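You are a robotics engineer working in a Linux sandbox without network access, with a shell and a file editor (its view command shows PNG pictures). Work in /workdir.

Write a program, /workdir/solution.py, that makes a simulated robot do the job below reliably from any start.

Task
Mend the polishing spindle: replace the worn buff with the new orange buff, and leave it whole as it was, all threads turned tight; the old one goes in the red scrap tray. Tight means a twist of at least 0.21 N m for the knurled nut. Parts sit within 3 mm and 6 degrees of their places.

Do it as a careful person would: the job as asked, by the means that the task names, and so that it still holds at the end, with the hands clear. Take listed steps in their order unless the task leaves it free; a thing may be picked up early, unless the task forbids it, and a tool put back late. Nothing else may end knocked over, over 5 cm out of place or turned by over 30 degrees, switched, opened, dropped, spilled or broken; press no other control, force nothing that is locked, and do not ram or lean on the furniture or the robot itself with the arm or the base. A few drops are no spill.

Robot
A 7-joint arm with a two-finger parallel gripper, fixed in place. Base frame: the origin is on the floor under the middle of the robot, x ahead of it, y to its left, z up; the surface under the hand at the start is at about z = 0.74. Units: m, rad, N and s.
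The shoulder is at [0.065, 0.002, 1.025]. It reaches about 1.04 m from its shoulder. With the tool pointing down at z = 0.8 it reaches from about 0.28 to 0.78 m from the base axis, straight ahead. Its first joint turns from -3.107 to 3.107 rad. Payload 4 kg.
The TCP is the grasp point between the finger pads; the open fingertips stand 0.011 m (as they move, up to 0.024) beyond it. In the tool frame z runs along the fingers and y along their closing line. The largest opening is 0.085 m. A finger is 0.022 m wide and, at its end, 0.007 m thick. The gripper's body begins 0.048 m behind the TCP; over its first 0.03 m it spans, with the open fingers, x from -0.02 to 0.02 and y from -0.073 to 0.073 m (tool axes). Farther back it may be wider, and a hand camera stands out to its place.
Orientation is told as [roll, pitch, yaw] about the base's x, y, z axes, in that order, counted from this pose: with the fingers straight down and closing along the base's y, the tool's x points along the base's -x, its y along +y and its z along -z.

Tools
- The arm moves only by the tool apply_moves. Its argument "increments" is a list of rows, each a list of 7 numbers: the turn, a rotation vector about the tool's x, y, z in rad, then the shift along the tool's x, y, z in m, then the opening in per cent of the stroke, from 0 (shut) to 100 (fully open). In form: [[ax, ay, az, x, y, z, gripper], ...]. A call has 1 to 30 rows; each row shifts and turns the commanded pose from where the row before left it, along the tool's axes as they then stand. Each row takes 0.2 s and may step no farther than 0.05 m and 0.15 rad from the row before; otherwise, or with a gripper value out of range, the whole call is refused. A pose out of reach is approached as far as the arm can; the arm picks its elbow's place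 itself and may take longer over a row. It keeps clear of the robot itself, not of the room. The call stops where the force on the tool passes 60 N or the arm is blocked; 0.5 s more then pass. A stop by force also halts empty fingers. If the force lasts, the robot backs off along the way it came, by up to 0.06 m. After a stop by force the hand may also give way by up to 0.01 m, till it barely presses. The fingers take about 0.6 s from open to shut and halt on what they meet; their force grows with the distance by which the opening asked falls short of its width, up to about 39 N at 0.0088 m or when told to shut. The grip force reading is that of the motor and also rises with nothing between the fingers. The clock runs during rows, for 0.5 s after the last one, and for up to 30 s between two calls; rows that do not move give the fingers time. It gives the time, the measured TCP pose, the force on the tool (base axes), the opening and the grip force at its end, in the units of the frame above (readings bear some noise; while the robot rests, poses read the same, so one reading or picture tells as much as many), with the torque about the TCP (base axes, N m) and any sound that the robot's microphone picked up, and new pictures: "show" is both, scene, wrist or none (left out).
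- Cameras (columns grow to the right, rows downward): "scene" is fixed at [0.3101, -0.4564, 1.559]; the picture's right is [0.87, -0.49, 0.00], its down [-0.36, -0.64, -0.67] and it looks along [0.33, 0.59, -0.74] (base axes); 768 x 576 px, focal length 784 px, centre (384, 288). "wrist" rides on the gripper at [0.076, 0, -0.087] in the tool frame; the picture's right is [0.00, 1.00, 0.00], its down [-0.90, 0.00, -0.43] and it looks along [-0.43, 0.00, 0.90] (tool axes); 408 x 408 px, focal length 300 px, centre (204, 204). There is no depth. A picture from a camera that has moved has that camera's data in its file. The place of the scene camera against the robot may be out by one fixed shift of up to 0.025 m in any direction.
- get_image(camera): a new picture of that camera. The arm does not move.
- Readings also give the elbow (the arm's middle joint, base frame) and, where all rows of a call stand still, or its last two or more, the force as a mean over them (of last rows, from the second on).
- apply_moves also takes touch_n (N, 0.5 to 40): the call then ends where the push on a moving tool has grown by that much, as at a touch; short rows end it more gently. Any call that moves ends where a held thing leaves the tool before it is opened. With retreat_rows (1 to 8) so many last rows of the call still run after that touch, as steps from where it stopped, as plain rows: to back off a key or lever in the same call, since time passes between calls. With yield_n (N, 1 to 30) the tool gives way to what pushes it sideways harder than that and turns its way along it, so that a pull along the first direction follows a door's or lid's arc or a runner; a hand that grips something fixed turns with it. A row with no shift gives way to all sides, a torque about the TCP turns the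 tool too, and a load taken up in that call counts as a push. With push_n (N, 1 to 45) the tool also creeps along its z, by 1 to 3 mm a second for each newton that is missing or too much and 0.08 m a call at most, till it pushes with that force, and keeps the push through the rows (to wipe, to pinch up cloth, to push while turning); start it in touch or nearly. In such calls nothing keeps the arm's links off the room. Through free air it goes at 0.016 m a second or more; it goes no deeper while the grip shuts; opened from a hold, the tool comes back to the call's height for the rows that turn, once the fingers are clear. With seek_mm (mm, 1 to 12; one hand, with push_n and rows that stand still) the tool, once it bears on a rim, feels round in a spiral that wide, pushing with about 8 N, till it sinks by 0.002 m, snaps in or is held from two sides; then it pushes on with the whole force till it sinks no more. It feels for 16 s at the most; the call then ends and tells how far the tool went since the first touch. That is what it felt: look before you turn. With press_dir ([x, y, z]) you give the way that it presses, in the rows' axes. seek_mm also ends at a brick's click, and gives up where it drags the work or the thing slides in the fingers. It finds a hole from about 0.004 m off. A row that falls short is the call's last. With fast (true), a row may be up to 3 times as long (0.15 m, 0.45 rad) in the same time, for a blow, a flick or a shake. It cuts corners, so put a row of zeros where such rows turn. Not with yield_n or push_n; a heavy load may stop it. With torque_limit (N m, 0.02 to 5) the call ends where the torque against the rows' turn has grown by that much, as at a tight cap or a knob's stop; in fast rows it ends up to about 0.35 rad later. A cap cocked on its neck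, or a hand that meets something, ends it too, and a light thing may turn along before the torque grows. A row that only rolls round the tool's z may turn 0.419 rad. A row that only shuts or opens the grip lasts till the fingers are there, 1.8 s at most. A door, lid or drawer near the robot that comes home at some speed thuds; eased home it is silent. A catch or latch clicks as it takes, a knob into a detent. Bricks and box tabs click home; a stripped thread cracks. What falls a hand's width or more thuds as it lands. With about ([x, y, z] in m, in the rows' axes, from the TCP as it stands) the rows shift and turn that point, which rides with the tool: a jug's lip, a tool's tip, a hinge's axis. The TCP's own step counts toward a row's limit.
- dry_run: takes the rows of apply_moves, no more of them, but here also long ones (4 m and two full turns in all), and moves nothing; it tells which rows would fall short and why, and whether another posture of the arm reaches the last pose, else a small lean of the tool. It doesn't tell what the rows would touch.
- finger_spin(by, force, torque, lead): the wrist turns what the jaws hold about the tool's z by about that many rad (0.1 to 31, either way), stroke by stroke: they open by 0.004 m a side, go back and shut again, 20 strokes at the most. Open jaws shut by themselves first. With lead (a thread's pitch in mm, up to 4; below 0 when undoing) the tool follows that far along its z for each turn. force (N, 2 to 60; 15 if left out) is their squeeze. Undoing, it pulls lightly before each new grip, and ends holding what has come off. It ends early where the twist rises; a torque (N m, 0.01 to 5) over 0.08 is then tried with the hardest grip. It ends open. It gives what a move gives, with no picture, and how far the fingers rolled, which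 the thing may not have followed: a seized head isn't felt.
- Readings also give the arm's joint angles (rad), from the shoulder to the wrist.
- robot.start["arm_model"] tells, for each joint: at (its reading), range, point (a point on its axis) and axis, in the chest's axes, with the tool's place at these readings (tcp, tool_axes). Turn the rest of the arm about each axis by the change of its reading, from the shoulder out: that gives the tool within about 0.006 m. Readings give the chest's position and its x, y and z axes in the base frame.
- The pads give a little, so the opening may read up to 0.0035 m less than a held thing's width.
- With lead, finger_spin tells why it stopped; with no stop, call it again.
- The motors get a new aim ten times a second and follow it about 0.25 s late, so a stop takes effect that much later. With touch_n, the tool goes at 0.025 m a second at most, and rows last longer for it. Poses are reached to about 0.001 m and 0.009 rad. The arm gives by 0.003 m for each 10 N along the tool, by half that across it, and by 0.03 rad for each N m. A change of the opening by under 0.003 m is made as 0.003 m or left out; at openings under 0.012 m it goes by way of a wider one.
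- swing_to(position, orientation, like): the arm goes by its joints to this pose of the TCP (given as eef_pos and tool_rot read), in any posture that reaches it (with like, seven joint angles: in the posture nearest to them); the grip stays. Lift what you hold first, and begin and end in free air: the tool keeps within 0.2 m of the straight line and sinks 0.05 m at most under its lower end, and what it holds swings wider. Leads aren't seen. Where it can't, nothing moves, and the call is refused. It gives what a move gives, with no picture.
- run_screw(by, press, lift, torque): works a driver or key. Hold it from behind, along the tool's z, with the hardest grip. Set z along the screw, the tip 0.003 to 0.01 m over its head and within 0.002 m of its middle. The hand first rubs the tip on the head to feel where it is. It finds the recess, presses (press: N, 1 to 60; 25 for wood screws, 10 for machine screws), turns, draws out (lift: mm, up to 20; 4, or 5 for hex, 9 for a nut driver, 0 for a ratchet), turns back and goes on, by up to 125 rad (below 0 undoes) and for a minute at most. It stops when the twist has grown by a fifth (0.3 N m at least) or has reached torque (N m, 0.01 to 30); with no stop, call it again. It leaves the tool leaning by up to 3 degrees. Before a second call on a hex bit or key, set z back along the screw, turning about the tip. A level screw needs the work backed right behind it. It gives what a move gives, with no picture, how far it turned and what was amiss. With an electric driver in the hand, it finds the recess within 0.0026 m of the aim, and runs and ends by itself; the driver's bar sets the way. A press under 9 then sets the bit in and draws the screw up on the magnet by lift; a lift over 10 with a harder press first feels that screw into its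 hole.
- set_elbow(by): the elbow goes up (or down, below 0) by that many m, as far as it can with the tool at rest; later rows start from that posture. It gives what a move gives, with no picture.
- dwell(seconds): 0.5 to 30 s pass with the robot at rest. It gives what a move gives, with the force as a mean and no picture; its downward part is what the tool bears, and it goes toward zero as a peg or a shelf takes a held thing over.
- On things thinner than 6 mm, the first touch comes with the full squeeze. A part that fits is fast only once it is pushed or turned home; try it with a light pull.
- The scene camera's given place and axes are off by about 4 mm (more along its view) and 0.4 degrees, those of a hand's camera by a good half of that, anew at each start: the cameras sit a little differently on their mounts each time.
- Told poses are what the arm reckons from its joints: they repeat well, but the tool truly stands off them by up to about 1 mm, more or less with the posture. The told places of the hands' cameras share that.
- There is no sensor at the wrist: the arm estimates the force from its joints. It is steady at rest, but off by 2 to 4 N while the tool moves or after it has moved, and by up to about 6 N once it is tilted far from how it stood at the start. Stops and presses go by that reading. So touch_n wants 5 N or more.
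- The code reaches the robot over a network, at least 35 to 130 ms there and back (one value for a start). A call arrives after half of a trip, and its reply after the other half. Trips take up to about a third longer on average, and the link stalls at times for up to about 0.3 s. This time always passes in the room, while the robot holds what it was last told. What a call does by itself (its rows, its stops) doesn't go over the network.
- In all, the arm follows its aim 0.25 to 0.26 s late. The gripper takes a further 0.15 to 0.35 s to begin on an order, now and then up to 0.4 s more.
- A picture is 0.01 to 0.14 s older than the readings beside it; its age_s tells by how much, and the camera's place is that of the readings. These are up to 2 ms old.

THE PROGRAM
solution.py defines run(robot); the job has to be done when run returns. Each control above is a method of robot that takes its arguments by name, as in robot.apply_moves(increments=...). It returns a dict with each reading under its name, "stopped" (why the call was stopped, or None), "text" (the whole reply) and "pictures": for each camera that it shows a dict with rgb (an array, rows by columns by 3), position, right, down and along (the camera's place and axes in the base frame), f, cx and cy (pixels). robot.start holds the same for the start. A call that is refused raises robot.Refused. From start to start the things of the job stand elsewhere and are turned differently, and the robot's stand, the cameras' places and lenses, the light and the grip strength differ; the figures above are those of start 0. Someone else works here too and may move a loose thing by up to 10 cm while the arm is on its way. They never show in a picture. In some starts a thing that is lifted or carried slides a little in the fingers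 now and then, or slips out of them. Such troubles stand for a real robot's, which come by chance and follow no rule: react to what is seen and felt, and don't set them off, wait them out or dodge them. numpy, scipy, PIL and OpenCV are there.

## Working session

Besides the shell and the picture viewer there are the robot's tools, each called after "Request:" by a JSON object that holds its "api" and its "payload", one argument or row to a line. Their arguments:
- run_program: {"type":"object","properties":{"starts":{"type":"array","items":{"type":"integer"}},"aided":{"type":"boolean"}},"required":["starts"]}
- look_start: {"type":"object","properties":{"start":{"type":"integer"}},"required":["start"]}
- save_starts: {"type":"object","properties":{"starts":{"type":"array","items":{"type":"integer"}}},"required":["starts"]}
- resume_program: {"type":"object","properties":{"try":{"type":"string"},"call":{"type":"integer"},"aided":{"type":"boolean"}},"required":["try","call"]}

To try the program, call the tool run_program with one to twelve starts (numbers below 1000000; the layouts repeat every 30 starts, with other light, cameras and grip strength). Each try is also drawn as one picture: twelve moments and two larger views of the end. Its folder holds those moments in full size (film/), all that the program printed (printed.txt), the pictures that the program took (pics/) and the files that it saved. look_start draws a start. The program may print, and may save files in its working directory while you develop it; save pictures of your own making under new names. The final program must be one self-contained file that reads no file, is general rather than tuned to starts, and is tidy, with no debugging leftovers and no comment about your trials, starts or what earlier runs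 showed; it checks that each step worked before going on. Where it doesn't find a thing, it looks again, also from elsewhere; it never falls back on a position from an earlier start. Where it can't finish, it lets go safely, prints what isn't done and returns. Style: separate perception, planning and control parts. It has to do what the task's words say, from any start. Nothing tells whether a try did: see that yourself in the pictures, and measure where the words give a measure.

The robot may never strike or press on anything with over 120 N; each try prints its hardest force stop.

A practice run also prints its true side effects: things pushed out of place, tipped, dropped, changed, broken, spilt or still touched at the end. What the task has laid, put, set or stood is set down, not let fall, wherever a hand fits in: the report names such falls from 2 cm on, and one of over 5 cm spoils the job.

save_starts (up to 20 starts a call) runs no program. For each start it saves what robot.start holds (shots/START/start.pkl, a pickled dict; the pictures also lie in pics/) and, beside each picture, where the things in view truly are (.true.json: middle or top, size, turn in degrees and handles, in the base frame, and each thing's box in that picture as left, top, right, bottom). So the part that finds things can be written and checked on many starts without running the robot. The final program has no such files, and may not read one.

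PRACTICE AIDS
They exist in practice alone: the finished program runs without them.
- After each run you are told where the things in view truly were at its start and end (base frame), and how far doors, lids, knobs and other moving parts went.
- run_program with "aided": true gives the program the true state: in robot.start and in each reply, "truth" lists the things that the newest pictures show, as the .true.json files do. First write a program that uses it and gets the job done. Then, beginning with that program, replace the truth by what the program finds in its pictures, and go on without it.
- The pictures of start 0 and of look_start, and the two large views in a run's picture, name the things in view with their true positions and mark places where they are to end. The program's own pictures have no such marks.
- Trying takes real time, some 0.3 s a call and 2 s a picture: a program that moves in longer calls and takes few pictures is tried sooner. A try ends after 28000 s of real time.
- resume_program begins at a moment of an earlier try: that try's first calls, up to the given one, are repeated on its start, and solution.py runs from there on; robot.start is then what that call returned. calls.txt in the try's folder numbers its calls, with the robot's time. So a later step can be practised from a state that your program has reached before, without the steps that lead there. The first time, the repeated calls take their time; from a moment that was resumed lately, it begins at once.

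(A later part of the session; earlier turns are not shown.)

```bash
cd /workdir; ls; ls runs; ls dev; cat dev/base.py; cat solution.py | tail -80
```

```text
dev
pics
runs
shots
solution.py
start0
003_start0
004_start3
005_start0
006_start0
007_start0
008_start0
009_start0
010_start0
011_start0
012_start0
013_start0
base.py
crop.py
geo.py
kin.py
m0.png
m1.png
m2.png
m3.png
m4.png
mont.py
top.py
v.png
z0.png
z1.png
import numpy as np, cv2, pickle, time
from scipy.spatial.transform import Rotation as Rot
R0 = np.diag([-1., 1., -1.])
def rot_of(rpy): return Rot.from_euler('xyz', rpy).as_matrix() @ R0
def rpy_of(R): return Rot.from_matrix(R @ R0.T).as_euler('xyz')
def Rz(a): return Rot.from_euler('z', a).as_matrix()
def Ry(a): return Rot.from_euler('y', a).as_matrix()
class A:
    def __init__(s, robot):
        s.r = robot; s.last = robot.start; s.g = 100; s.log = []
    @property
    def p(s): return np.array(s.last['eef_pos'])
    @property
    def R(s): return rot_of(s.last['tool_rot'])
    def take(s, rep, tag=''):
        s.last = rep
        print('##', tag, '|', ' | '.join(l for l in rep['text'].split('\n') if not l.startswith(('chest', 'elbow'))))
        s.log.append((tag, rep))
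        return rep
    def rows(s, p, R=None, g=None, step=0.04, astep=0.14):
        p0, Ra = s.p, s.R
        R = Ra if R is None else R
        g = s.g if g is None else g
        s.g = g
        w = Rot.from_matrix(Ra.T @ R).as_rotvec(); d = np.array(p) - p0
        n = max(1, int(np.ceil(max(np.linalg.norm(d) / step, np.linalg.norm(w) / astep))))
        out = []; Rc = Ra
        for i in range(n):
            out.append([*(w / n), *(Rc.T @ d / n), g]); Rc = Rc @ Rot.from_rotvec(w / n).as_matrix()
        return [[float(v) for v in r] for r in out]
    def go(s, p, R=None, g=None, step=0.04, tag='', **kw):
        rows = s.rows(p, R, g, step)
        while rows:
            rep = s.take(s.r.apply_moves(increments=rows[:30], **kw), tag + ' go %s' % np.round(p, 4)); rows = rows[30:]
        return rep
    def grip(s, g, **kw):
        s.g = g
        return s.take(s.r.apply_moves(increments=[[0, 0, 0, 0, 0, 0, g]], **kw), 'grip %s' % g)
    def pic(s, cam='wrist', tag=''):
        rep = s.r.get_image(camera=cam); s.log.append((tag, rep)); return rep
    def save(s, name='log.pkl'):
        pickle.dump(s.log, open(name, 'wb'))
def truth(rep, name):
    for t in rep['truth']:
        if t['name'] == name: return t
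class Kin:
    def __init__(s, start):
        m = start['arm_model']; c = np.array(start['chest position'])
        s.P = np.array(m['point']) + c; Ax = np.array(m['axis']); s.Ax = Ax / np.linalg.norm(Ax, axis=1)[:, None]
        s.at = np.array(m['at']); s.tcp = np.array(m['tcp']) + c; s.T = np.array(m['tool_axes']).T; s.rng = np.array(m['range'])
    def fk(s, q):
        R = np.eye(3); t = np.zeros(3); pts = []; axs = []
        for i in range(7):
            p = R @ s.P[i] + t; a = R @ s.Ax[i]; pts.append(p); axs.append(a)
            Q = Rot.from_rotvec(a * (q[i] - s.at[i])).as_matrix(); R = Q @ R; t = Q @ (t - p) + p
        return R @ s.tcp + t, R @ s.T, np.array(pts), np.array(axs)
    def ik(s, p, R, q0=None):
        q = np.array([np.arctan2(p[1], p[0] - .06), .5, 0, 1.6, 0, .9, 0] if q0 is None else q0, float)
        for _ in range(80):
            pp, RR, pts, axs = s.fk(q)
            e = np.r_[p - pp, 0.3 * Rot.from_matrix(R @ RR.T).as_rotvec()]
            J = np.vstack([np.cross(axs, pp - pts).T, 0.3 * axs.T])
            Ji = J.T @ np.linalg.inv(J @ J.T + 1e-4 * np.eye(6))
            pull = np.zeros(7); pull[2] = -0.5 * q[2]
            dq = Ji @ e + (np.eye(7) - Ji @ J) @ pull
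            q = np.clip(q + dq * min(1, 0.3 / max(1e-9, np.abs(dq).max())), s.rng[:, 0], s.rng[:, 1])
        return q, np.linalg.norm(e)
def hand(az, tilt):
    """tool z leans by tilt from straight down toward azimuth az; camera on the az side"""
    return Rz(az) @ Ry(-tilt) @ np.diag([1., -1., -1.])
def swing(a, p, R):
    q, e = Kin(a.r.start).ik(np.array(p), R); print('ik', np.round(q, 2), e)
    return a.take(a.r.swing_to(position=[float(v) for v in p], orientation=[float(v) for v in rpy_of(R)], like=[float(v) for v in q]), 'swing')
def tip(w): return 0.024 - (0.057 - np.sqrt(0.0572**2 - (w / 2 - 0.005)**2))
class B(A):
    def __init__(s, robot):
        super().__init__(robot); s.sync()
    def sync(s): s.cp, s.cR = s.p, s.R
    def take(s, rep, tag=''):
        s.last = rep
        keep = [l for l in rep['text'].split('\n') if not l.startswith(('chest', 'elbow', 'joints allow', 'mean force', 'torque', 'joint ang'))]
        print('##', tag, '|', ' | '.join(k[:60] for k in keep).replace('contact_force', 'F').replace('finger_', '').replace('joint angles', 'q').replace('eef_pos', 'p').replace('tool_rot', 'r'))
        s.log.append((tag, rep)); return rep
    def rows(s, p, R=None, g=None, step=0.04, astep=0.14):
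        p0, Ra = s.cp, s.cR
        R = Ra if R is None else R
        g = s.g if g is None else g
        s.g = g
        w = Rot.from_matrix(Ra.T @ R).as_rotvec(); d = np.array(p) - p0
        n = max(1, int(np.ceil(max(np.linalg.norm(d) / step, np.linalg.norm(w) / astep))))
        out = []; Rc = Ra
        for i in range(n):
            out.append([*(w / n), *(Rc.T @ d / n), g]); Rc = Rc @ Rot.from_rotvec(w / n).as_matrix()
        s.cp, s.cR = np.array(p, float), R
        return [[float(v) for v in r] for r in out]
    def go(s, p, R=None, g=None, step=0.04, tag='', **kw):
        rows = s.rows(p, R, g, step)
        while rows:
            rep = s.r.apply_moves(increments=rows[:30], **kw); rows = rows[30:]
            s.last = rep
            s.take(rep, tag + ' go %s err %s %s' % (np.round(p, 4), np.round((s.p - p) * 1e3, 1), np.round(Rot.from_matrix(s.R @ s.cR.T).as_rotvec(), 3)))
            if rep['stopped']:
                s.cp = s.p
                if not kw.get('touch_n') or 'limit' in rep['stopped']: s.save(); raise SystemExit('stopped')
                break
        return rep
    def swing(s, p, R):
        swing(s, p, R); s.cp, s.cR = np.array(p, float), R
def pct(w): return float(np.clip(w / 0.085 * 100, 0, 100))
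Z = np.array([0, 0, 1.])
def grasp_pose(foot, w, az, tilt, lift=0.002):
    R = hand(az, tilt)
    corner = np.array([-0.011 if tilt > 0 else 0, 0, tip(w)])
    return np.array(foot) + lift * Z - R @ corner, R
def fine(a, p, R=None, tol=0.0004, **kw):
    for k in range(4):
        a.cp = a.cp + 0.6 * (a.p - a.cp)
        a.go(p, R)
        if np.linalg.norm(a.p - p) < tol: break
    if kw: a.go(a.cp, **kw)
class B(A):
    def __init__(s, robot):
        super().__init__(robot); s.sync()
    def sync(s): s.cp, s.cR = s.p, s.R
    def take(s, rep, tag=''):
        s.last = rep
        keep = [l for l in rep['text'].split('\n') if not l.startswith(('chest', 'elbow', 'joints allow', 'mean force', 'torque', 'joint ang'))]
        print('##', tag, '|', ' | '.join(k[:60] for k in keep).replace('contact_force', 'F').replace('finger_', '').replace('joint angles', 'q').replace('eef_pos', 'p').replace('tool_rot', 'r'))
        s.log.append((tag, rep)); return rep
    def rows(s, p, R=None, g=None, step=0.04, astep=0.14):
        p0, Ra = s.cp, s.cR
        R = Ra if R is None else R
        g = s.g if g is None else g
        s.g = g
        w = Rot.from_matrix(Ra.T @ R).as_rotvec(); d = np.array(p) - p0
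        n = max(1, int(np.ceil(max(np.linalg.norm(d) / step, np.linalg.norm(w) / astep))))
        out = []; Rc = Ra
        for i in range(n):
            out.append([*(w / n), *(Rc.T @ d / n), g]); Rc = Rc @ Rot.from_rotvec(w / n).as_matrix()
        s.cp, s.cR = np.array(p, float), R
        return [[float(v) for v in r] for r in out]
    def go(s, p, R=None, g=None, step=0.04, tag='', **kw):
        rows = s.rows(p, R, g, step)
        while rows:
            rep = s.r.apply_moves(increments=rows[:30], **kw); rows = rows[30:]
            s.last = rep
            s.take(rep, tag + ' go %s err %s %s' % (np.round(p, 4), np.round((s.p - p) * 1e3, 1), np.round(Rot.from_matrix(s.R @ s.cR.T).as_rotvec(), 3)))
            if rep['stopped']:
                s.cp = s.p
                if not kw.get('touch_n') or 'limit' in rep['stopped']: s.save(); raise SystemExit('stopped')
                break
        return rep
    def swing(s, p, R):
        swing(s, p, R); s.cp, s.cR = np.array(p, float), R
def pct(w): return float(np.clip(w / 0.085 * 100, 0, 100))
Z = np.array([0, 0, 1.])
def grasp_pose(foot, w, az, tilt, lift=0.002):
    R = hand(az, tilt)
    corner = np.array([-0.011 if tilt > 0 else 0, 0, tip(w)])
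    return np.array(foot) + lift * Z - R @ corner, R
def fine(a, p, R=None, tol=0.0004, **kw):
    for k in range(4):
        a.cp = a.cp + 0.6 * (a.p - a.cp)
        a.go(p, R)
        if np.linalg.norm(a.p - p) < tol: break
    if kw: a.go(a.cp, **kw)
def run(robot):
    robot.start['arm_model'] = pickle.load(open('/workdir/shots/0/start.pkl', 'rb'))['arm_model']
    a = B(robot); a.g = pct(0.0485)
    c = np.array([0.595, 0.06, 0])
    az, T = -1.2, 0.70
    def tr(): print([(t['name'][:6], t['centre'], t['tilt']) for t in a.last['truth'] if 'centre' in t and t['name'] not in ('leaflet', 'scrap tray') and t['centre'][2] > 0.78])
    parts = [('new', 0.792, 0.049, 0, [0.593, -0.147], 0.9), ('spacer', 0.808, 0.026, 0, [0.436, 0.011], az), ('yellow', 0.822, 0.049, 0, [0.536, 0.22], az),
             ('spacer', 0.838, 0.026, 0, [0.426, 0.361], az), ('white', 0.852, 0.049, 0, [0.535, 0.361], az), ('flange', 0.872, 0.022, 0.004, [0.426, 0.28], az),
             ('nut', 0.890, 0.03, 0, [0.446, 0.13], az)]
    for name, z, w, drop, d, az2 in parts:
        print('=====', name)
        p, R = grasp_pose(c + z * Z, w, az, T)
        top, _ = grasp_pose(c + 0.908 * Z, w, az, T)
        if name != 'new':
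            q, R2 = grasp_pose([*d, 0.74 + drop], w, az2, T)
            a.go(q * [1, 1, 0] + 0.96 * Z, R2, g=pct(w + 0.018)); a.go(q + 0.04 * Z, show='wrist'); fine(a, q, tol=0.0008)
            a.grip(pct(0.044) if w > 0.04 else 0, show='wrist')
            a.go(q * [1, 1, 0] + 0.96 * Z)
            if name == 'yellow':
                for ww in (0.041, 0.038, 0.034, 0.044): a.grip(pct(ww))
            a.go(top * [1, 1, 0] + 0.96 * Z, R)
            if w > 0.04: a.grip(pct(0.049))
            a.go(top); fine(a, top, tol=0.0008, show='wrist'); tr()
            a.go(top - 0.016 * Z, step=0.002, touch_n=6, show='wrist')
            if a.last['stopped'] and 'left' not in a.last['stopped']: a.save(); return
        if name != 'nut':
            for k in range(3):
                a.go(p, touch_n=6, step=0.004, show='wrist')
                if a.p[2] < p[2] + 0.003: break
            else: a.save(); return
        else: a.go(p - 0.002 * Z, touch_n=6, step=0.002, show='wrist')
        a.grip(pct(w + 0.018), show='wrist'); tr()
        a.go(top * [1, 1, 0] + 0.96 * Z)
    a.save()
```

View /workdir/start0/pics/000_scene.png

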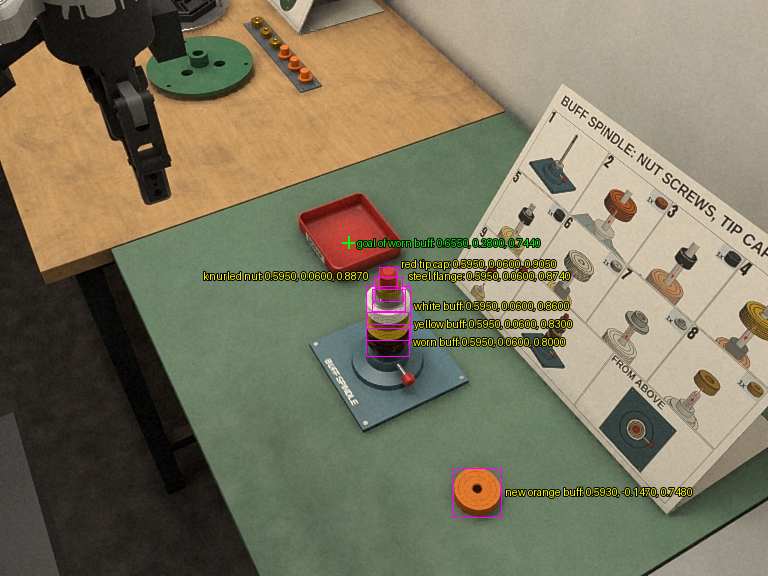

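View /workdir/start0/pics/000_wrist.png

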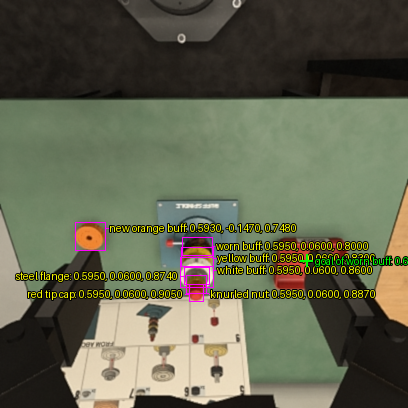

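```bash
cd /workdir; cat shots/0/pics/000_scene.true.json | head -c 3000; echo; python3 - <<'E'
import json,pickle,numpy as np
for s in range(30):
    T={}
    for cam in('scene','wrist'):
        j=json.load(open(f'shots/{s}/pics/000_{cam}.true.json'))
        L=j if isinstance(j,list) else j.get('things',j)
        for t in L: T.setdefault(t['name'],t)
    st=pickle.load(open(f'shots/{s}/start.pkl','rb'))
    print(s,' '.join(f"{k[:6]}:{np.round(v.get('centre',v.get('top')),3).tolist()}" for k,v in T.items() if k[:4] in('worn','new ','scra','leaf','yell','whit')), np.round(st['eef_pos'],2), np.round(st['joint angles'],1))
E
```

```text
{"time_s": 0.0, "things": [{"name": "new orange buff", "centre": [0.593, -0.147, 0.748], "size": [0.052, 0.052, 0.016], "yaw": 118.0, "tilt": 0, "foot_top_z": [0.74, 0.756], "box": [453, 468, 501, 517]}, {"name": "yellow buff", "centre": [0.595, 0.06, 0.83], "size": [0.052, 0.052, 0.016], "yaw": -90.0, "tilt": 0, "foot_top_z": [0.822, 0.838], "box": [366, 312, 410, 340]}, {"name": "white buff", "centre": [0.595, 0.06, 0.86], "size": [0.052, 0.052, 0.016], "yaw": -90.0, "tilt": 0, "foot_top_z": [0.852, 0.868], "box": [366, 286, 410, 324]}, {"name": "steel flange", "centre": [0.595, 0.06, 0.874], "size": [0.038, 0.038, 0.013], "yaw": -90.0, "tilt": 0, "foot_top_z": [0.868, 0.881], "box": [372, 289, 405, 311]}, {"name": "knurled nut", "centre": [0.595, 0.06, 0.887], "size": [0.03, 0.03, 0.012], "yaw": -90.0, "tilt": 0, "foot_top_z": [0.881, 0.893], "box": [375, 277, 402, 301]}, {"name": "red tip cap", "centre": [0.595, 0.06, 0.905], "size": [0.02, 0.02, 0.019], "yaw": -90.0, "tilt": 0, "foot_top_z": [0.895, 0.914], "box": [379, 267, 397, 289]}, {"name": "worn buff", "centre": [0.595, 0.06, 0.8], "size": [0.052, 0.052, 0.016], "yaw": -90.0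, "tilt": 0, "foot_top_z": [0.792, 0.808], "box": [366, 328, 409, 356]}, {"name": "red scrap tray", "top": [0.655, 0.28, 0.744], "size": [0.12, 0.1], "yaw": -90.0}]}
0 new or:[0.593, -0.147, 0.748] yellow:[0.595, 0.06, 0.83] white :[0.595, 0.06, 0.86] worn b:[0.595, 0.06, 0.8] [0.37 0.07 1.15] [ 2.  -0.4  1.3  1.5  0.4  1.7  2.4]
1 new or:[0.689, -0.24, 0.748] yellow:[0.595, 0.01, 0.83] white :[0.595, 0.01, 0.86] worn b:[0.595, 0.01, 0.8] [0.37 0.08 1.19] [ 1.9 -0.2  1.4  1.4  0.2  1.8  2.7]
2 new or:[0.695, -0.182, 0.748] yellow:[0.695, -0.04, 0.83] white :[0.695, -0.04, 0.86] worn b:[0.695, -0.04, 0.8] [0.48 0.25 1.1 ] [ 0.3  0.5 -0.4  1.1  0.2  1.6  2.5]
3 new or:[0.544, -0.197, 0.748] yellow:[0.645, -0.04, 0.83] white :[0.645, -0.04, 0.86] worn b:[0.645, -0.04, 0.8] [ 0.44 -0.14  1.09] [ 0.1  0.2  0.5  1.5 -0.1  1.5 -2.7]
4 new or:[0.611, -0.174, 0.748] yellow:[0.595, 0.01, 0.83] white :[0.595, 0.01, 0.86] worn b:[0.595, 0.01, 0.8] [ 0.35 -0.13  1.17] [-0.3  0.   0.2  1.5 -0.   1.7 -2.7]
5 new or:[0.626, -0.225, 0.748] yellow:[0.595, -0.04, 0.83] white :[0.595, -0.04, 0.86] worn b:[0.595, -0.04, 0.8] scrap :[0.655, 0.18, 0.754] [ 0.46 -0.01  1.09] [ 0.9  0.6  1.7  1.5 -0.6  1.7 -2.4]
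6 new or:[0.66, -0.179, 0.748] yellow:[0.645, 0.01, 0.83] white :[0.645, 0.01, 0.86] worn b:[0.645, 0.01, 0.8] [0.39 0.24 1.14] [ 0.5  0.2 -0.2  1.3  0.   1.6  2.5]
7 new or:[0.579, -0.125, 0.748] yellow:[0.595, 0.01, 0.83] white :[0.595, 0.01, 0.86] worn b:[0.595, 0.01, 0.8] [0.37 0.05 1.15] [ 2.  -0.4  1.3  1.5  0.4  1.7  2.5]
8 new or:[0.508, -0.356, 0.748] yellow:[0.545, -0.09, 0.83] white :[0.545, -0.09, 0.86] worn b:[0.545, -0.09, 0.8] [ 0.36 -0.11  1.19] [ 0.   0.   0.4  1.4 -0.   1.7 -2.8]
9 new or:[0.618, -0.134, 0.748] yellow:[0.595, 0.01, 0.83] white :[0.595, 0.01, 0.86] worn b:[0.595, 0.01, 0.8] [0.37 0.05 1.19] [ 2.  -0.4  1.3  1.4  0.4  1.8  2.5]
10 new or:[0.727, -0.165, 0.748] yellow:[0.595, -0.04, 0.83] white :[0.595, -0.04, 0.86] worn b:[0.595, -0.04, 0.8] [ 0.28 -0.25  1.18] [-0.5  0.   0.3  1.4 -0.   1.7 -2.3]
11 new or:[0.709, -0.217, 0.748] yellow:[0.645, -0.09, 0.83] white :[0.645, -0.09, 0.86] worn b:[0.645, -0.09, 0.8] [ 0.4  -0.23  1.14] [-0.3  0.2  0.4  1.3 -0.1  1.6 -2.5]
12 new or:[0.814, -0.141, 0.748] yellow:[0.695, -0.04, 0.83] white :[0.695, -0.04, 0.86] worn b:[0.695, -0.04, 0.8] [ 0.26 -0.27  1.12] [-0.9  0.1  0.1  1.6 -0.   1.5 -2.2]
13 new or:[0.664, -0.228, 0.748] yellow:[0.695, 0.01, 0.83] white :[0.695, 0.01, 0.86] worn b:[0.695, 0.01, 0.8] [0.37 0.08 1.19] [ 2.1 -0.4  1.3  1.4  0.4  1.9  2.4]
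14 new or:[0.74, -0.1, 0.748] yellow:[0.645, 0.06, 0.83] white :[0.645, 0.06, 0.86] worn b:[0.645, 0.06, 0.8] [0.44 0.02 1.1 ] [-0.9  0.5 -1.5  1.5  0.5  1.6  2.5]
15 new or:[0.809, -0.203, 0.748] yellow:[0.695, -0.04, 0.83] white :[0.695, -0.04, 0.86] worn b:[0.695, -0.04, 0.8] [0.37 0.04 1.17] [ 1.9 -0.4  1.3  1.5  0.4  1.8  2.5]
16 new or:[0.693, -0.056, 0.748] yellow:[0.545, 0.11, 0.83] white :[0.545, 0.11, 0.86] worn b:[0.545, 0.11, 0.8] [ 0.45 -0.07  1.14] [ 0.3  0.2  0.7  1.3 -0.1  1.6 -2.8]
17 new or:[0.522, -0.04, 0.748] yellow:[0.645, 0.06, 0.83] white :[0.645, 0.06, 0.86] worn b:[0.645, 0.06, 0.8] [ 0.36 -0.1   1.17] [-0.2  0.   0.2  1.4 -0.   1.7 -2.8]
18 new or:[0.668, -0.219, 0.748] yellow:[0.545, -0.04, 0.83] white :[0.545, -0.04, 0.86] worn b:[0.545, -0.04, 0.8] [0.43 0.17 1.17] [ 0.1  0.3 -0.5  1.2  0.1  1.7  2.6]
19 new or:[0.442, -0.07, 0.748] yellow:[0.595, 0.01, 0.83] white :[0.595, 0.01, 0.86] worn b:[0.595, 0.01, 0.8] [0.35 0.14 1.17] [ 0.2  0.  -0.3  1.4  0.   1.7  2.7]
20 new or:[0.614, -0.085, 0.748] yellow:[0.545, 0.06, 0.83] white :[0.545, 0.06, 0.86] worn b:[0.545, 0.06, 0.8] [0.42 0.19 1.19] [ 0.2  0.3 -0.4  1.1  0.1  1.8  2.6]
21 new or:[0.616, -0.179, 0.748] yellow:[0.545, -0.04, 0.83] white :[0.545, -0.04, 0.86] worn b:[0.545, -0.04, 0.8] [ 0.45 -0.3   1.11] [-0.4  0.4  0.4  1.1 -0.2  1.6 -2.4]
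22 new or:[0.607, -0.166, 0.748] yellow:[0.645, 0.01, 0.83] white :[0.645, 0.01, 0.86] worn b:[0.645, 0.01, 0.8] [0.44 0.13 1.13] [-0.3  0.3 -0.9  1.3  0.3  1.6  2.6]
23 new or:[0.726, -0.173, 0.748] yellow:[0.645, -0.04, 0.83] white :[0.645, -0.04, 0.86] worn b:[0.645, -0.04, 0.8] [ 0.37 -0.07  1.17] [-0.1  0.   0.1  1.5  0.   1.7 -2.9]
24 new or:[0.421, -0.174, 0.748] yellow:[0.545, 0.01, 0.83] white :[0.545, 0.01, 0.86] worn b:[0.545, 0.01, 0.8] [0.38 0.26 1.14] [ 0.6  0.2 -0.   1.3  0.   1.6  2.5]
25 new or:[0.671, -0.165, 0.748] yellow:[0.645, 0.01, 0.83] white :[0.645, 0.01, 0.86] worn b:[0.645, 0.01, 0.8] [ 0.38 -0.26  1.14] [-0.4  0.2  0.4  1.3 -0.1  1.6 -2.4]
26 new or:[0.518, -0.103, 0.748] yellow:[0.495, 0.11, 0.83] white :[0.495, 0.11, 0.86] worn b:[0.495, 0.11, 0.8] scrap :[0.555, 0.33, 0.754] [0.41 0.32 1.1 ] [ 0.7  0.4 -0.   1.2  0.   1.6  2.4]
27 new or:[0.611, -0.143, 0.748] yellow:[0.545, 0.01, 0.83] white :[0.545, 0.01, 0.86] worn b:[0.545, 0.01, 0.8] [ 0.35 -0.13  1.16] [-0.3  0.   0.1  1.5 -0.   1.6 -2.7]
28 new or:[0.638, -0.074, 0.748] yellow:[0.595, 0.11, 0.83] white :[0.595, 0.11, 0.86] worn b:[0.595, 0.11, 0.8] [ 0.41 -0.11  1.17] [ 0.3  0.1  0.8  1.4 -0.1  1.7 -2.7]
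29 new or:[0.499, -0.248, 0.748] yellow:[0.545, -0.04, 0.83] white :[0.545, -0.04, 0.86] worn b:[0.545, -0.04, 0.8] [0.29 0.24 1.12] [ 0.8  0.  -0.   1.6  0.   1.5  2.3]
```

```bash
cd /workdir; cat runs/013_start0/printed.txt | cut -c1-260 | tail -90; cat dev/mont.py dev/crop.py
```

```text
===== new
##  go [0.5932 0.0646 0.817 ] err [-0.3  0.2 36.4] [0. 0. 0.] | t: 474.8 | p: [0.5929, 0.0648, 0.8534] | r: [-0.007, 0.7, 1.941] | F: [1.1, -0.9, -0.4] | gap: 0.0487 | force: 1.1 | stopped in row 19: the force on the tool changed by as much 
##  go [0.5932 0.0646 0.817 ] err [-0.5 -0.4 18.9] [-0.001  0.001 -0.001] | t: 476.7 | p: [0.5927, 0.0642, 0.8359] | r: [-0.005, 0.7, 1.941] | F: [1.1, -1.2, 1.0] | gap: 0.0487 | force: 1.6 | stopped in row 7: the force on the tool changed by as much a
##  go [0.5932 0.0646 0.817 ] err [ 0.3 -0.7  0.5] [-0.001  0.004 -0.002] | t: 478.3 | p: [0.5935, 0.0639, 0.8175] | r: [-0.002, 0.7, 1.942] | F: [-0.9, -1.2, 2.9] | gap: 0.0487 | force: 1.5
## grip 78.82352941176471 | t: 479.4 | p: [0.5943, 0.0645, 0.8162] | r: [-0.002, 0.7, 1.942] | F: [3.7, 1.3, 0.2] | gap: 0.0667 | force: 0.1
[('new or', [0.595, 0.06, 0.8], 0)]
##  go [0.5932 0.0646 0.96  ] err [ 0.5 -0.5 -0.3] [-0.001  0.002 -0.001] | t: 481.0 | p: [0.5937, 0.0641, 0.9597] | r: [-0.004, 0.7, 1.942] | F: [1.7, 0.5, -0.1] | gap: 0.0667 | force: 0.0
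===== spacer
##  go [0.4335 0.0174 0.96  ] err [0.8 0.1 0. ] [ 0.002 -0.006  0.005] | t: 482.5 | p: [0.4343, 0.0175, 0.96] | r: [-0.009, 0.7, 1.941] | F: [1.3, -1.4, -0.8] | gap: 0.0441 | force: 0.1
##  go [0.4335 0.0174 0.8072] err [ 0.3  0.4 -0.6] [-0.002 -0.003  0.001] | t: 483.9 | p: [0.4338, 0.0178, 0.8066] | r: [-0.002, 0.703, 1.941] | F: [2.9, -0.7, 0.8] | gap: 0.0441 | force: 0.0
##  go [0.4335 0.0174 0.7672] err [ 0.8  0.2 -0.1] [-0.001 -0.003  0.001] | t: 484.6 | p: [0.4343, 0.0176, 0.7671] | r: [-0.003, 0.702, 1.941] | F: [3.2, -0.7, 1.1] | gap: 0.0441 | force: 0.1
##  go [0.4335 0.0174 0.7672] err [ 0.5 -0.1  0.3] [ 0.001 -0.002  0.001] | t: 485.4 | p: [0.434, 0.0173, 0.7675] | r: [-0.003, 0.7, 1.941] | F: [2.6, -0.6, 1.0] | gap: 0.0441 | force: 0.1
## grip 0 | t: 486.6 | p: [0.4338, 0.0166, 0.7677] | r: [-0.003, 0.7, 1.941] | F: [2.9, 0.2, 1.0] | gap: 0.0255 | force: 39.1
##  go [0.4335 0.0174 0.96  ] err [-0.1 -1.1  0.1] [ 0.001  0.002 -0.004] | t: 488.1 | p: [0.4334, 0.0163, 0.9601] | r: [0.002, 0.698, 1.939] | F: [1.4, 0.1, 0.0] | gap: 0.0255 | force: 39.4
##  go [0.5925 0.0664 0.96  ] err [ 0.8  0.3 -0.4] [-0.001  0.001 -0.002] | t: 489.8 | p: [0.5933, 0.0667, 0.9596] | r: [0.002, 0.7, 1.941] | F: [2.5, -0.9, 1.3] | gap: 0.0255 | force: 38.8
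##  go [0.5925 0.0664 0.9352] err [ 0.3 -0.4  0. ] [-0.001  0.001 -0.004] | t: 490.8 | p: [0.5928, 0.066, 0.9352] | r: [0.002, 0.7, 1.939] | F: [1.8, -0.8, -0.2] | gap: 0.0255 | force: 39.0
##  go [0.5925 0.0664 0.9352] err [ 0.3 -0.4 -0.3] [-0.001  0.001 -0.002] | t: 491.5 | p: [0.5928, 0.066, 0.9349] | r: [0.002, 0.7, 1.941] | F: [1.7, -0.9, -0.1] | gap: 0.0255 | force: 38.9
##  go [0.5925 0.0664 0.9352] err [ 0.3 -0.4 -0.2] [-0.001  0.001 -0.002] | t: 492.3 | p: [0.5928, 0.066, 0.935] | r: [0.002, 0.7, 1.941] | F: [1.7, -0.7, 0.0] | gap: 0.0255 | force: 39.1
[('new or', [0.595, 0.06, 0.8], 0), ('black ', [0.596, 0.06, 0.915], 0)]
##  go [0.5925 0.0664 0.9192] err [-0.1 -0.1 -0.7] [-0.001  0.003 -0.003] | t: 494.6 | p: [0.5924, 0.0663, 0.9185] | r: [0.004, 0.7, 1.941] | F: [2.4, -0.3, 1.4] | gap: 0.0255 | force: 38.8
##  go [0.5925 0.0664 0.8352] err [-0.2 -0.3 -0.6] [-0.    -0.    -0.003] | t: 499.4 | p: [0.5923, 0.0661, 0.8346] | r: [0.0, 0.7, 1.939] | F: [2.5, 1.6, 2.8] | gap: 0.0255 | force: 38.8
## grip 51.764705882352935 | t: 500.6 | p: [0.5922, 0.0664, 0.8335] | r: [0.002, 0.7, 1.939] | F: [2.1, -1.1, 1.0] | gap: 0.0444 | force: 0.1
[('new or', [0.595, 0.06, 0.8], 0), ('black ', [0.595, 0.06, 0.815], 0)]
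##  go [0.5925 0.0664 0.96  ] err [-0.  -0.8 -0.6] [-0.    -0.    -0.003] | t: 502.1 | p: [0.5925, 0.0656, 0.9594] | r: [0.0, 0.7, 1.939] | F: [2.1, -0.1, 1.3] | gap: 0.0444 | force: 0.0
===== yellow
##  go [0.5342 0.2246 0.96  ] err [-0.1 -0.  -0.7] [-0.002 -0.003 -0.001] | t: 503.7 | p: [0.5341, 0.2246, 0.9593] | r: [-0.002, 0.703, 1.939] | F: [1.7, -0.7, -0.7] | gap: 0.0673 | force: 0.1
##  go [0.5342 0.2246 0.805 ] err [-0.1  0.4 -1.3] [-0.003 -0.001 -0.005] | t: 505.0 | p: [0.5341, 0.225, 0.8037] | r: [0.0, 0.703, 1.937] | F: [0.3, -0.3, 0.0] | gap: 0.0673 | force: 0.0
##  go [0.5342 0.2246 0.765 ] err [ 0.3 -0.3  0.6] [-0.001 -0.002 -0.003] | t: 505.8 | p: [0.5345, 0.2243, 0.7656] | r: [-0.002, 0.702, 1.937] | F: [1.5, -0.6, 0.9] | gap: 0.0673 | force: 0.0
## grip 51.764705882352935 | t: 506.9 | p: [0.5342, 0.2242, 0.7653] | r: [0.0, 0.702, 1.939] | F: [1.3, -1.1, 0.7] | gap: 0.0461 | force: 5.7
##  go [0.5342 0.2246 0.96  ] err [ 0.  -0.7  0.1] [ 0.001 -0.001 -0.001] | t: 508.7 | p: [0.5342, 0.2239, 0.9601] | r: [-0.002, 0.7, 1.939] | F: [3.0, -0.4, -0.2] | gap: 0.0461 | force: 5.1
## grip 48.23529411764706 | t: 509.6 | p: [0.5342, 0.224, 0.9599] | r: [0.0, 0.702, 1.939] | F: [3.0, -0.5, -0.1] | gap: 0.0435 | force: 9.6
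## grip 44.705882352941174 | t: 510.6 | p: [0.5342, 0.2239, 0.9599] | r: [-0.002, 0.702, 1.939] | F: [2.9, -0.6, -0.2] | gap: 0.0423 | force: 13.4
## grip 40.0 | t: 511.8 | p: [0.5342, 0.2239, 0.9599] | r: [0.0, 0.702, 1.939] | F: [3.0, -0.4, -0.1] | gap: 0.0403 | force: 22.7
## grip 51.764705882352935 | t: 512.9 | p: [0.5342, 0.224, 0.9599] | r: [-0.002, 0.702, 1.939] | F: [2.9, -0.6, 0.1] | gap: 0.0444 | force: 0.1 | heard: thud
##  go [0.5932 0.0646 0.96  ] err [ 0.  -0.3 -0.8] [ 0.002  0.001 -0.003] | t: 514.5 | p: [0.5932, 0.0643, 0.9592] | r: [0.0, 0.698, 1.939] | F: [1.3, 0.6, 0.2] | gap: 0.0444 | force: 0.1
## grip 57.647058823529406 | t: 515.6 | p: [0.5933, 0.064, 0.9594] | r: [0.0, 0.7, 1.937] | F: [2.1, 0.5, -0.2] | gap: 0.0496 | force: 0.0
##  go [0.5932 0.0646 0.933 ] err [ 0.4 -0.6 -0.2] [-0.002 -0.001 -0.005] | t: 516.4 | p: [0.5936, 0.064, 0.9328] | r: [0.0, 0.702, 1.937] | F: [1.1, -0.7, 0.0] | gap: 0.0496 | force: 0.1
##  go [0.5932 0.0646 0.933 ] err [ 0.4 -0.8 -0.5] [ 0.     0.    -0.005] | t: 517.1 | p: [0.5936, 0.0638, 0.9325] | r: [0.0, 0.7, 1.937] | F: [1.2, -0.2, 0.3] | gap: 0.0496 | force: 0.1
##  go [0.5932 0.0646 0.933 ] err [-0.6 -0.2 -0.5] [ 0.     0.    -0.005] | t: 517.9 | p: [0.5926, 0.0644, 0.9325] | r: [0.0, 0.7, 1.937] | F: [1.8, -0.1, 1.2] | gap: 0.0496 | force: 0.1
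##  go [0.5932 0.0646 0.933 ] err [ 0.1  0.6 -0.3] [ 0.     0.    -0.005] | t: 518.7 | p: [0.5933, 0.0652, 0.9327] | r: [0.0, 0.7, 1.937] | F: [2.4, -0.4, 2.1] | gap: 0.0496 | force: 0.0
[('new or', [0.595, 0.06, 0.8], 0), ('black ', [0.595, 0.06, 0.815], 0)]
##  go [0.5932 0.0646 0.917 ] err [-0.3 -0.  -0.3] [-0.    -0.    -0.003] | t: 521.0 | p: [0.5929, 0.0646, 0.9167] | r: [0.0, 0.7, 1.939] | F: [2.2, -0.1, 1.1] | gap: 0.0496 | force: 0.0
##  go [0.5932 0.0646 0.847 ] err [ 0.1 -0.4 -0.6] [ 0.     0.    -0.005] | t: 525.2 | p: [0.5933, 0.0642, 0.8464] | r: [0.0, 0.7, 1.937] | F: [1.6, -0.4, 1.2] | gap: 0.0496 | force: 0.0
## grip 78.82352941176471 | t: 526.4 | p: [0.5933, 0.0642, 0.8465] | r: [0.0, 0.7, 1.937] | F: [1.4, -0.3, 1.2] | gap: 0.0676 | force: 0.1
[('new or', [0.595, 0.06, 0.8], 0), ('black ', [0.595, 0.06, 0.815], 0)]
##  go [0.5932 0.0646 0.96  ] err [-0.1 -0.9 -0.4] [ 0.002 -0.001 -0.003] | t: 527.7 | p: [0.5931, 0.0637, 0.9596] | r: [-0.002, 0.698, 1.937] | F: [0.5, -1.4, 0.7] | gap: 0.0676 | force: 0.2
===== spacer
##  go [0.4235 0.3674 0.96  ] err [ 0.5 -0.6 -0.3] [-0.002 -0.003 -0.003] | t: 530.0 | p: [0.424, 0.3668, 0.9597] | r: [-0.002, 0.703, 1.937] | F: [2.4, -1.2, -0.2] | gap: 0.0444 | force: 0.0
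##  go [0.4235 0.3674 0.8072] err [ 0.3 -0.9 -0.9] [-0.003 -0.001 -0.006] | t: 531.4 | p: [0.4238, 0.3665, 0.8063] | r: [0.0, 0.703, 1.936] | F: [1.0, 0.1, 1.9] | gap: 0.0444 | force: 0.0
##  go [0.4235 0.3674 0.7672] err [-0.   0.3  0.6] [-0.    -0.002 -0.004] | t: 532.2 | p: [0.4235, 0.3677, 0.7678] | r: [-0.002, 0.701, 1.936] | F: [1.3, 0.2, 0.0] | gap: 0.0444 | force: 0.1
## grip 0 | t: 533.3 | p: [0.4231, 0.3675, 0.7674] | r: [0.0, 0.701, 1.937] | F: [2.9, -0.9, 0.3] | gap: 0.0252 | force: 39.0
##  go [0.4235 0.3674 0.96  ] err [-0.  -0.5  1.2] [-0.    -0.    -0.003] | t: 534.9 | p: [0.4235, 0.3669, 0.9612] | r: [0.0, 0.7, 1.939] | F: [3.7, -0.3, -0.7] | gap: 0.0252 | force: 39.0
##  go [0.5925 0.0664 0.96  ] err [-0.5  1.  -0.9] [ 0.001  0.002 -0.002] | t: 538.0 | p: [0.592, 0.0674, 0.9591] | r: [0.002, 0.698, 1.941] | F: [2.9, 0.3, -0.4] | gap: 0.0252 | force: 38.9
##  go [0.5925 0.0664 0.9352] err [ 0.5  0.3 -0.3] [ 0.003  0.002 -0.001] | t: 539.5 | p: [0.593, 0.0667, 0.9349] | r: [0.001, 0.696, 1.941] | F: [2.2, -1.1, 0.0] | gap: 0.0252 | force: 39.0
##  go [0.5925 0.0664 0.9352] err [ 0.4  0.3 -0.6] [ 0.001  0.002 -0.002] | t: 540.3 | p: [0.5929, 0.0667, 0.9346] | r: [0.002, 0.698, 1.941] | F: [2.0, -1.2, 0.1] | gap: 0.0252 | force: 39.2
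##  go [0.5925 0.0664 0.9352] err [ 0.4  0.3 -0.6] [ 0.001  0.002 -0.002] | t: 541.0 | p: [0.5929, 0.0667, 0.9346] | r: [0.002, 0.698, 1.941] | F: [2.0, -1.2, 0.1] | gap: 0.0252 | force: 38.9
[('new or', [0.595, 0.06, 0.8], 0), ('black ', [0.595, 0.06, 0.815], 0), ('black ', [0.596, 0.06, 0.914], 0)]
##  go [0.5925 0.0664 0.9192] err [ 0.2  0.2 10. ] [ 0.003  0.004 -0.003] | t: 542.9 | p: [0.5927, 0.0666, 0.9292] | r: [0.003, 0.696, 1.941] | F: [3.2, -1.7, 1.7] | gap: 0.0252 | force: 38.6 | stopped in row 7: the force on the tool changed by as much a
import sys,cv2,numpy as np
def mont(paths,out,cols=3,scale=1.5):
    ims=[cv2.resize(cv2.imread(p),None,fx=scale,fy=scale,interpolation=cv2.INTER_CUBIC) for p in paths]
    h=max(i.shape[0] for i in ims); w=max(i.shape[1] for i in ims)
    rows=(len(ims)+cols-1)//cols
    M=np.zeros((rows*h,cols*w,3),np.uint8)
    for k,(i,p) in enumerate(zip(ims,paths)):
        cv2.putText(i,p.split('/')[-1],(5,15),0,0.5,(255,255,0),1)
        M[k//cols*h:k//cols*h+i.shape[0],k%cols*w:k%cols*w+i.shape[1]]=i
    cv2.imwrite(out,M)
if __name__=='__main__':
    mont(sys.argv[4:],sys.argv[1],int(sys.argv[2]),float(sys.argv[3]))
import sys,cv2,numpy as np
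# crop.py out cols scale x0 y0 x1 y1 files
out,cols,scale=sys.argv[1],int(sys.argv[2]),float(sys.argv[3]); x0,y0,x1,y1=map(int,sys.argv[4:8]); paths=sys.argv[8:]
ims=[cv2.resize(cv2.imread(p)[y0:y1,x0:x1],None,fx=scale,fy=scale,interpolation=cv2.INTER_CUBIC) for p in paths]
h,w=ims[0].shape[:2]; rows=(len(ims)+cols-1)//cols
M=np.zeros((rows*h,cols*w,3),np.uint8)
for k,(i,p) in enumerate(zip(ims,paths)):
    cv2.putText(i,p.split('/')[-1],(5,15),0,0.5,(255,255,0),1); M[k//cols*h:k//cols*h+h,k%cols*w:k%cols*w+w]=i
cv2.imwrite(out,M)
```

```bash
cd /workdir; ls runs/013_start0/pics/*wrist.png | wc -l; ls runs/013_start0/pics | head -80; python3 dev/mont.py dev/m0.png 4 1.0 $(ls runs/013_start0/pics/*wrist.png | tail -20)
```

```text
21
172_wrist.json
172_wrist.png
173_wrist.json
173_wrist.png
174_wrist.json
174_wrist.png
175_wrist.json
175_wrist.png
177_wrist.json
177_wrist.png
180_wrist.json
180_wrist.png
183_wrist.json
183_wrist.png
188_wrist.json
188_wrist.png
189_wrist.json
189_wrist.png
190_wrist.json
190_wrist.png
191_wrist.json
191_wrist.png
195_wrist.json
195_wrist.png
197_wrist.json
197_wrist.png
208_wrist.json
208_wrist.png
209_wrist.json
209_wrist.png
210_wrist.json
210_wrist.png
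211_wrist.json
211_wrist.png
214_wrist.json
214_wrist.png
217_wrist.json
217_wrist.png
222_wrist.json
222_wrist.png
223_wrist.json
223_wrist.png
```

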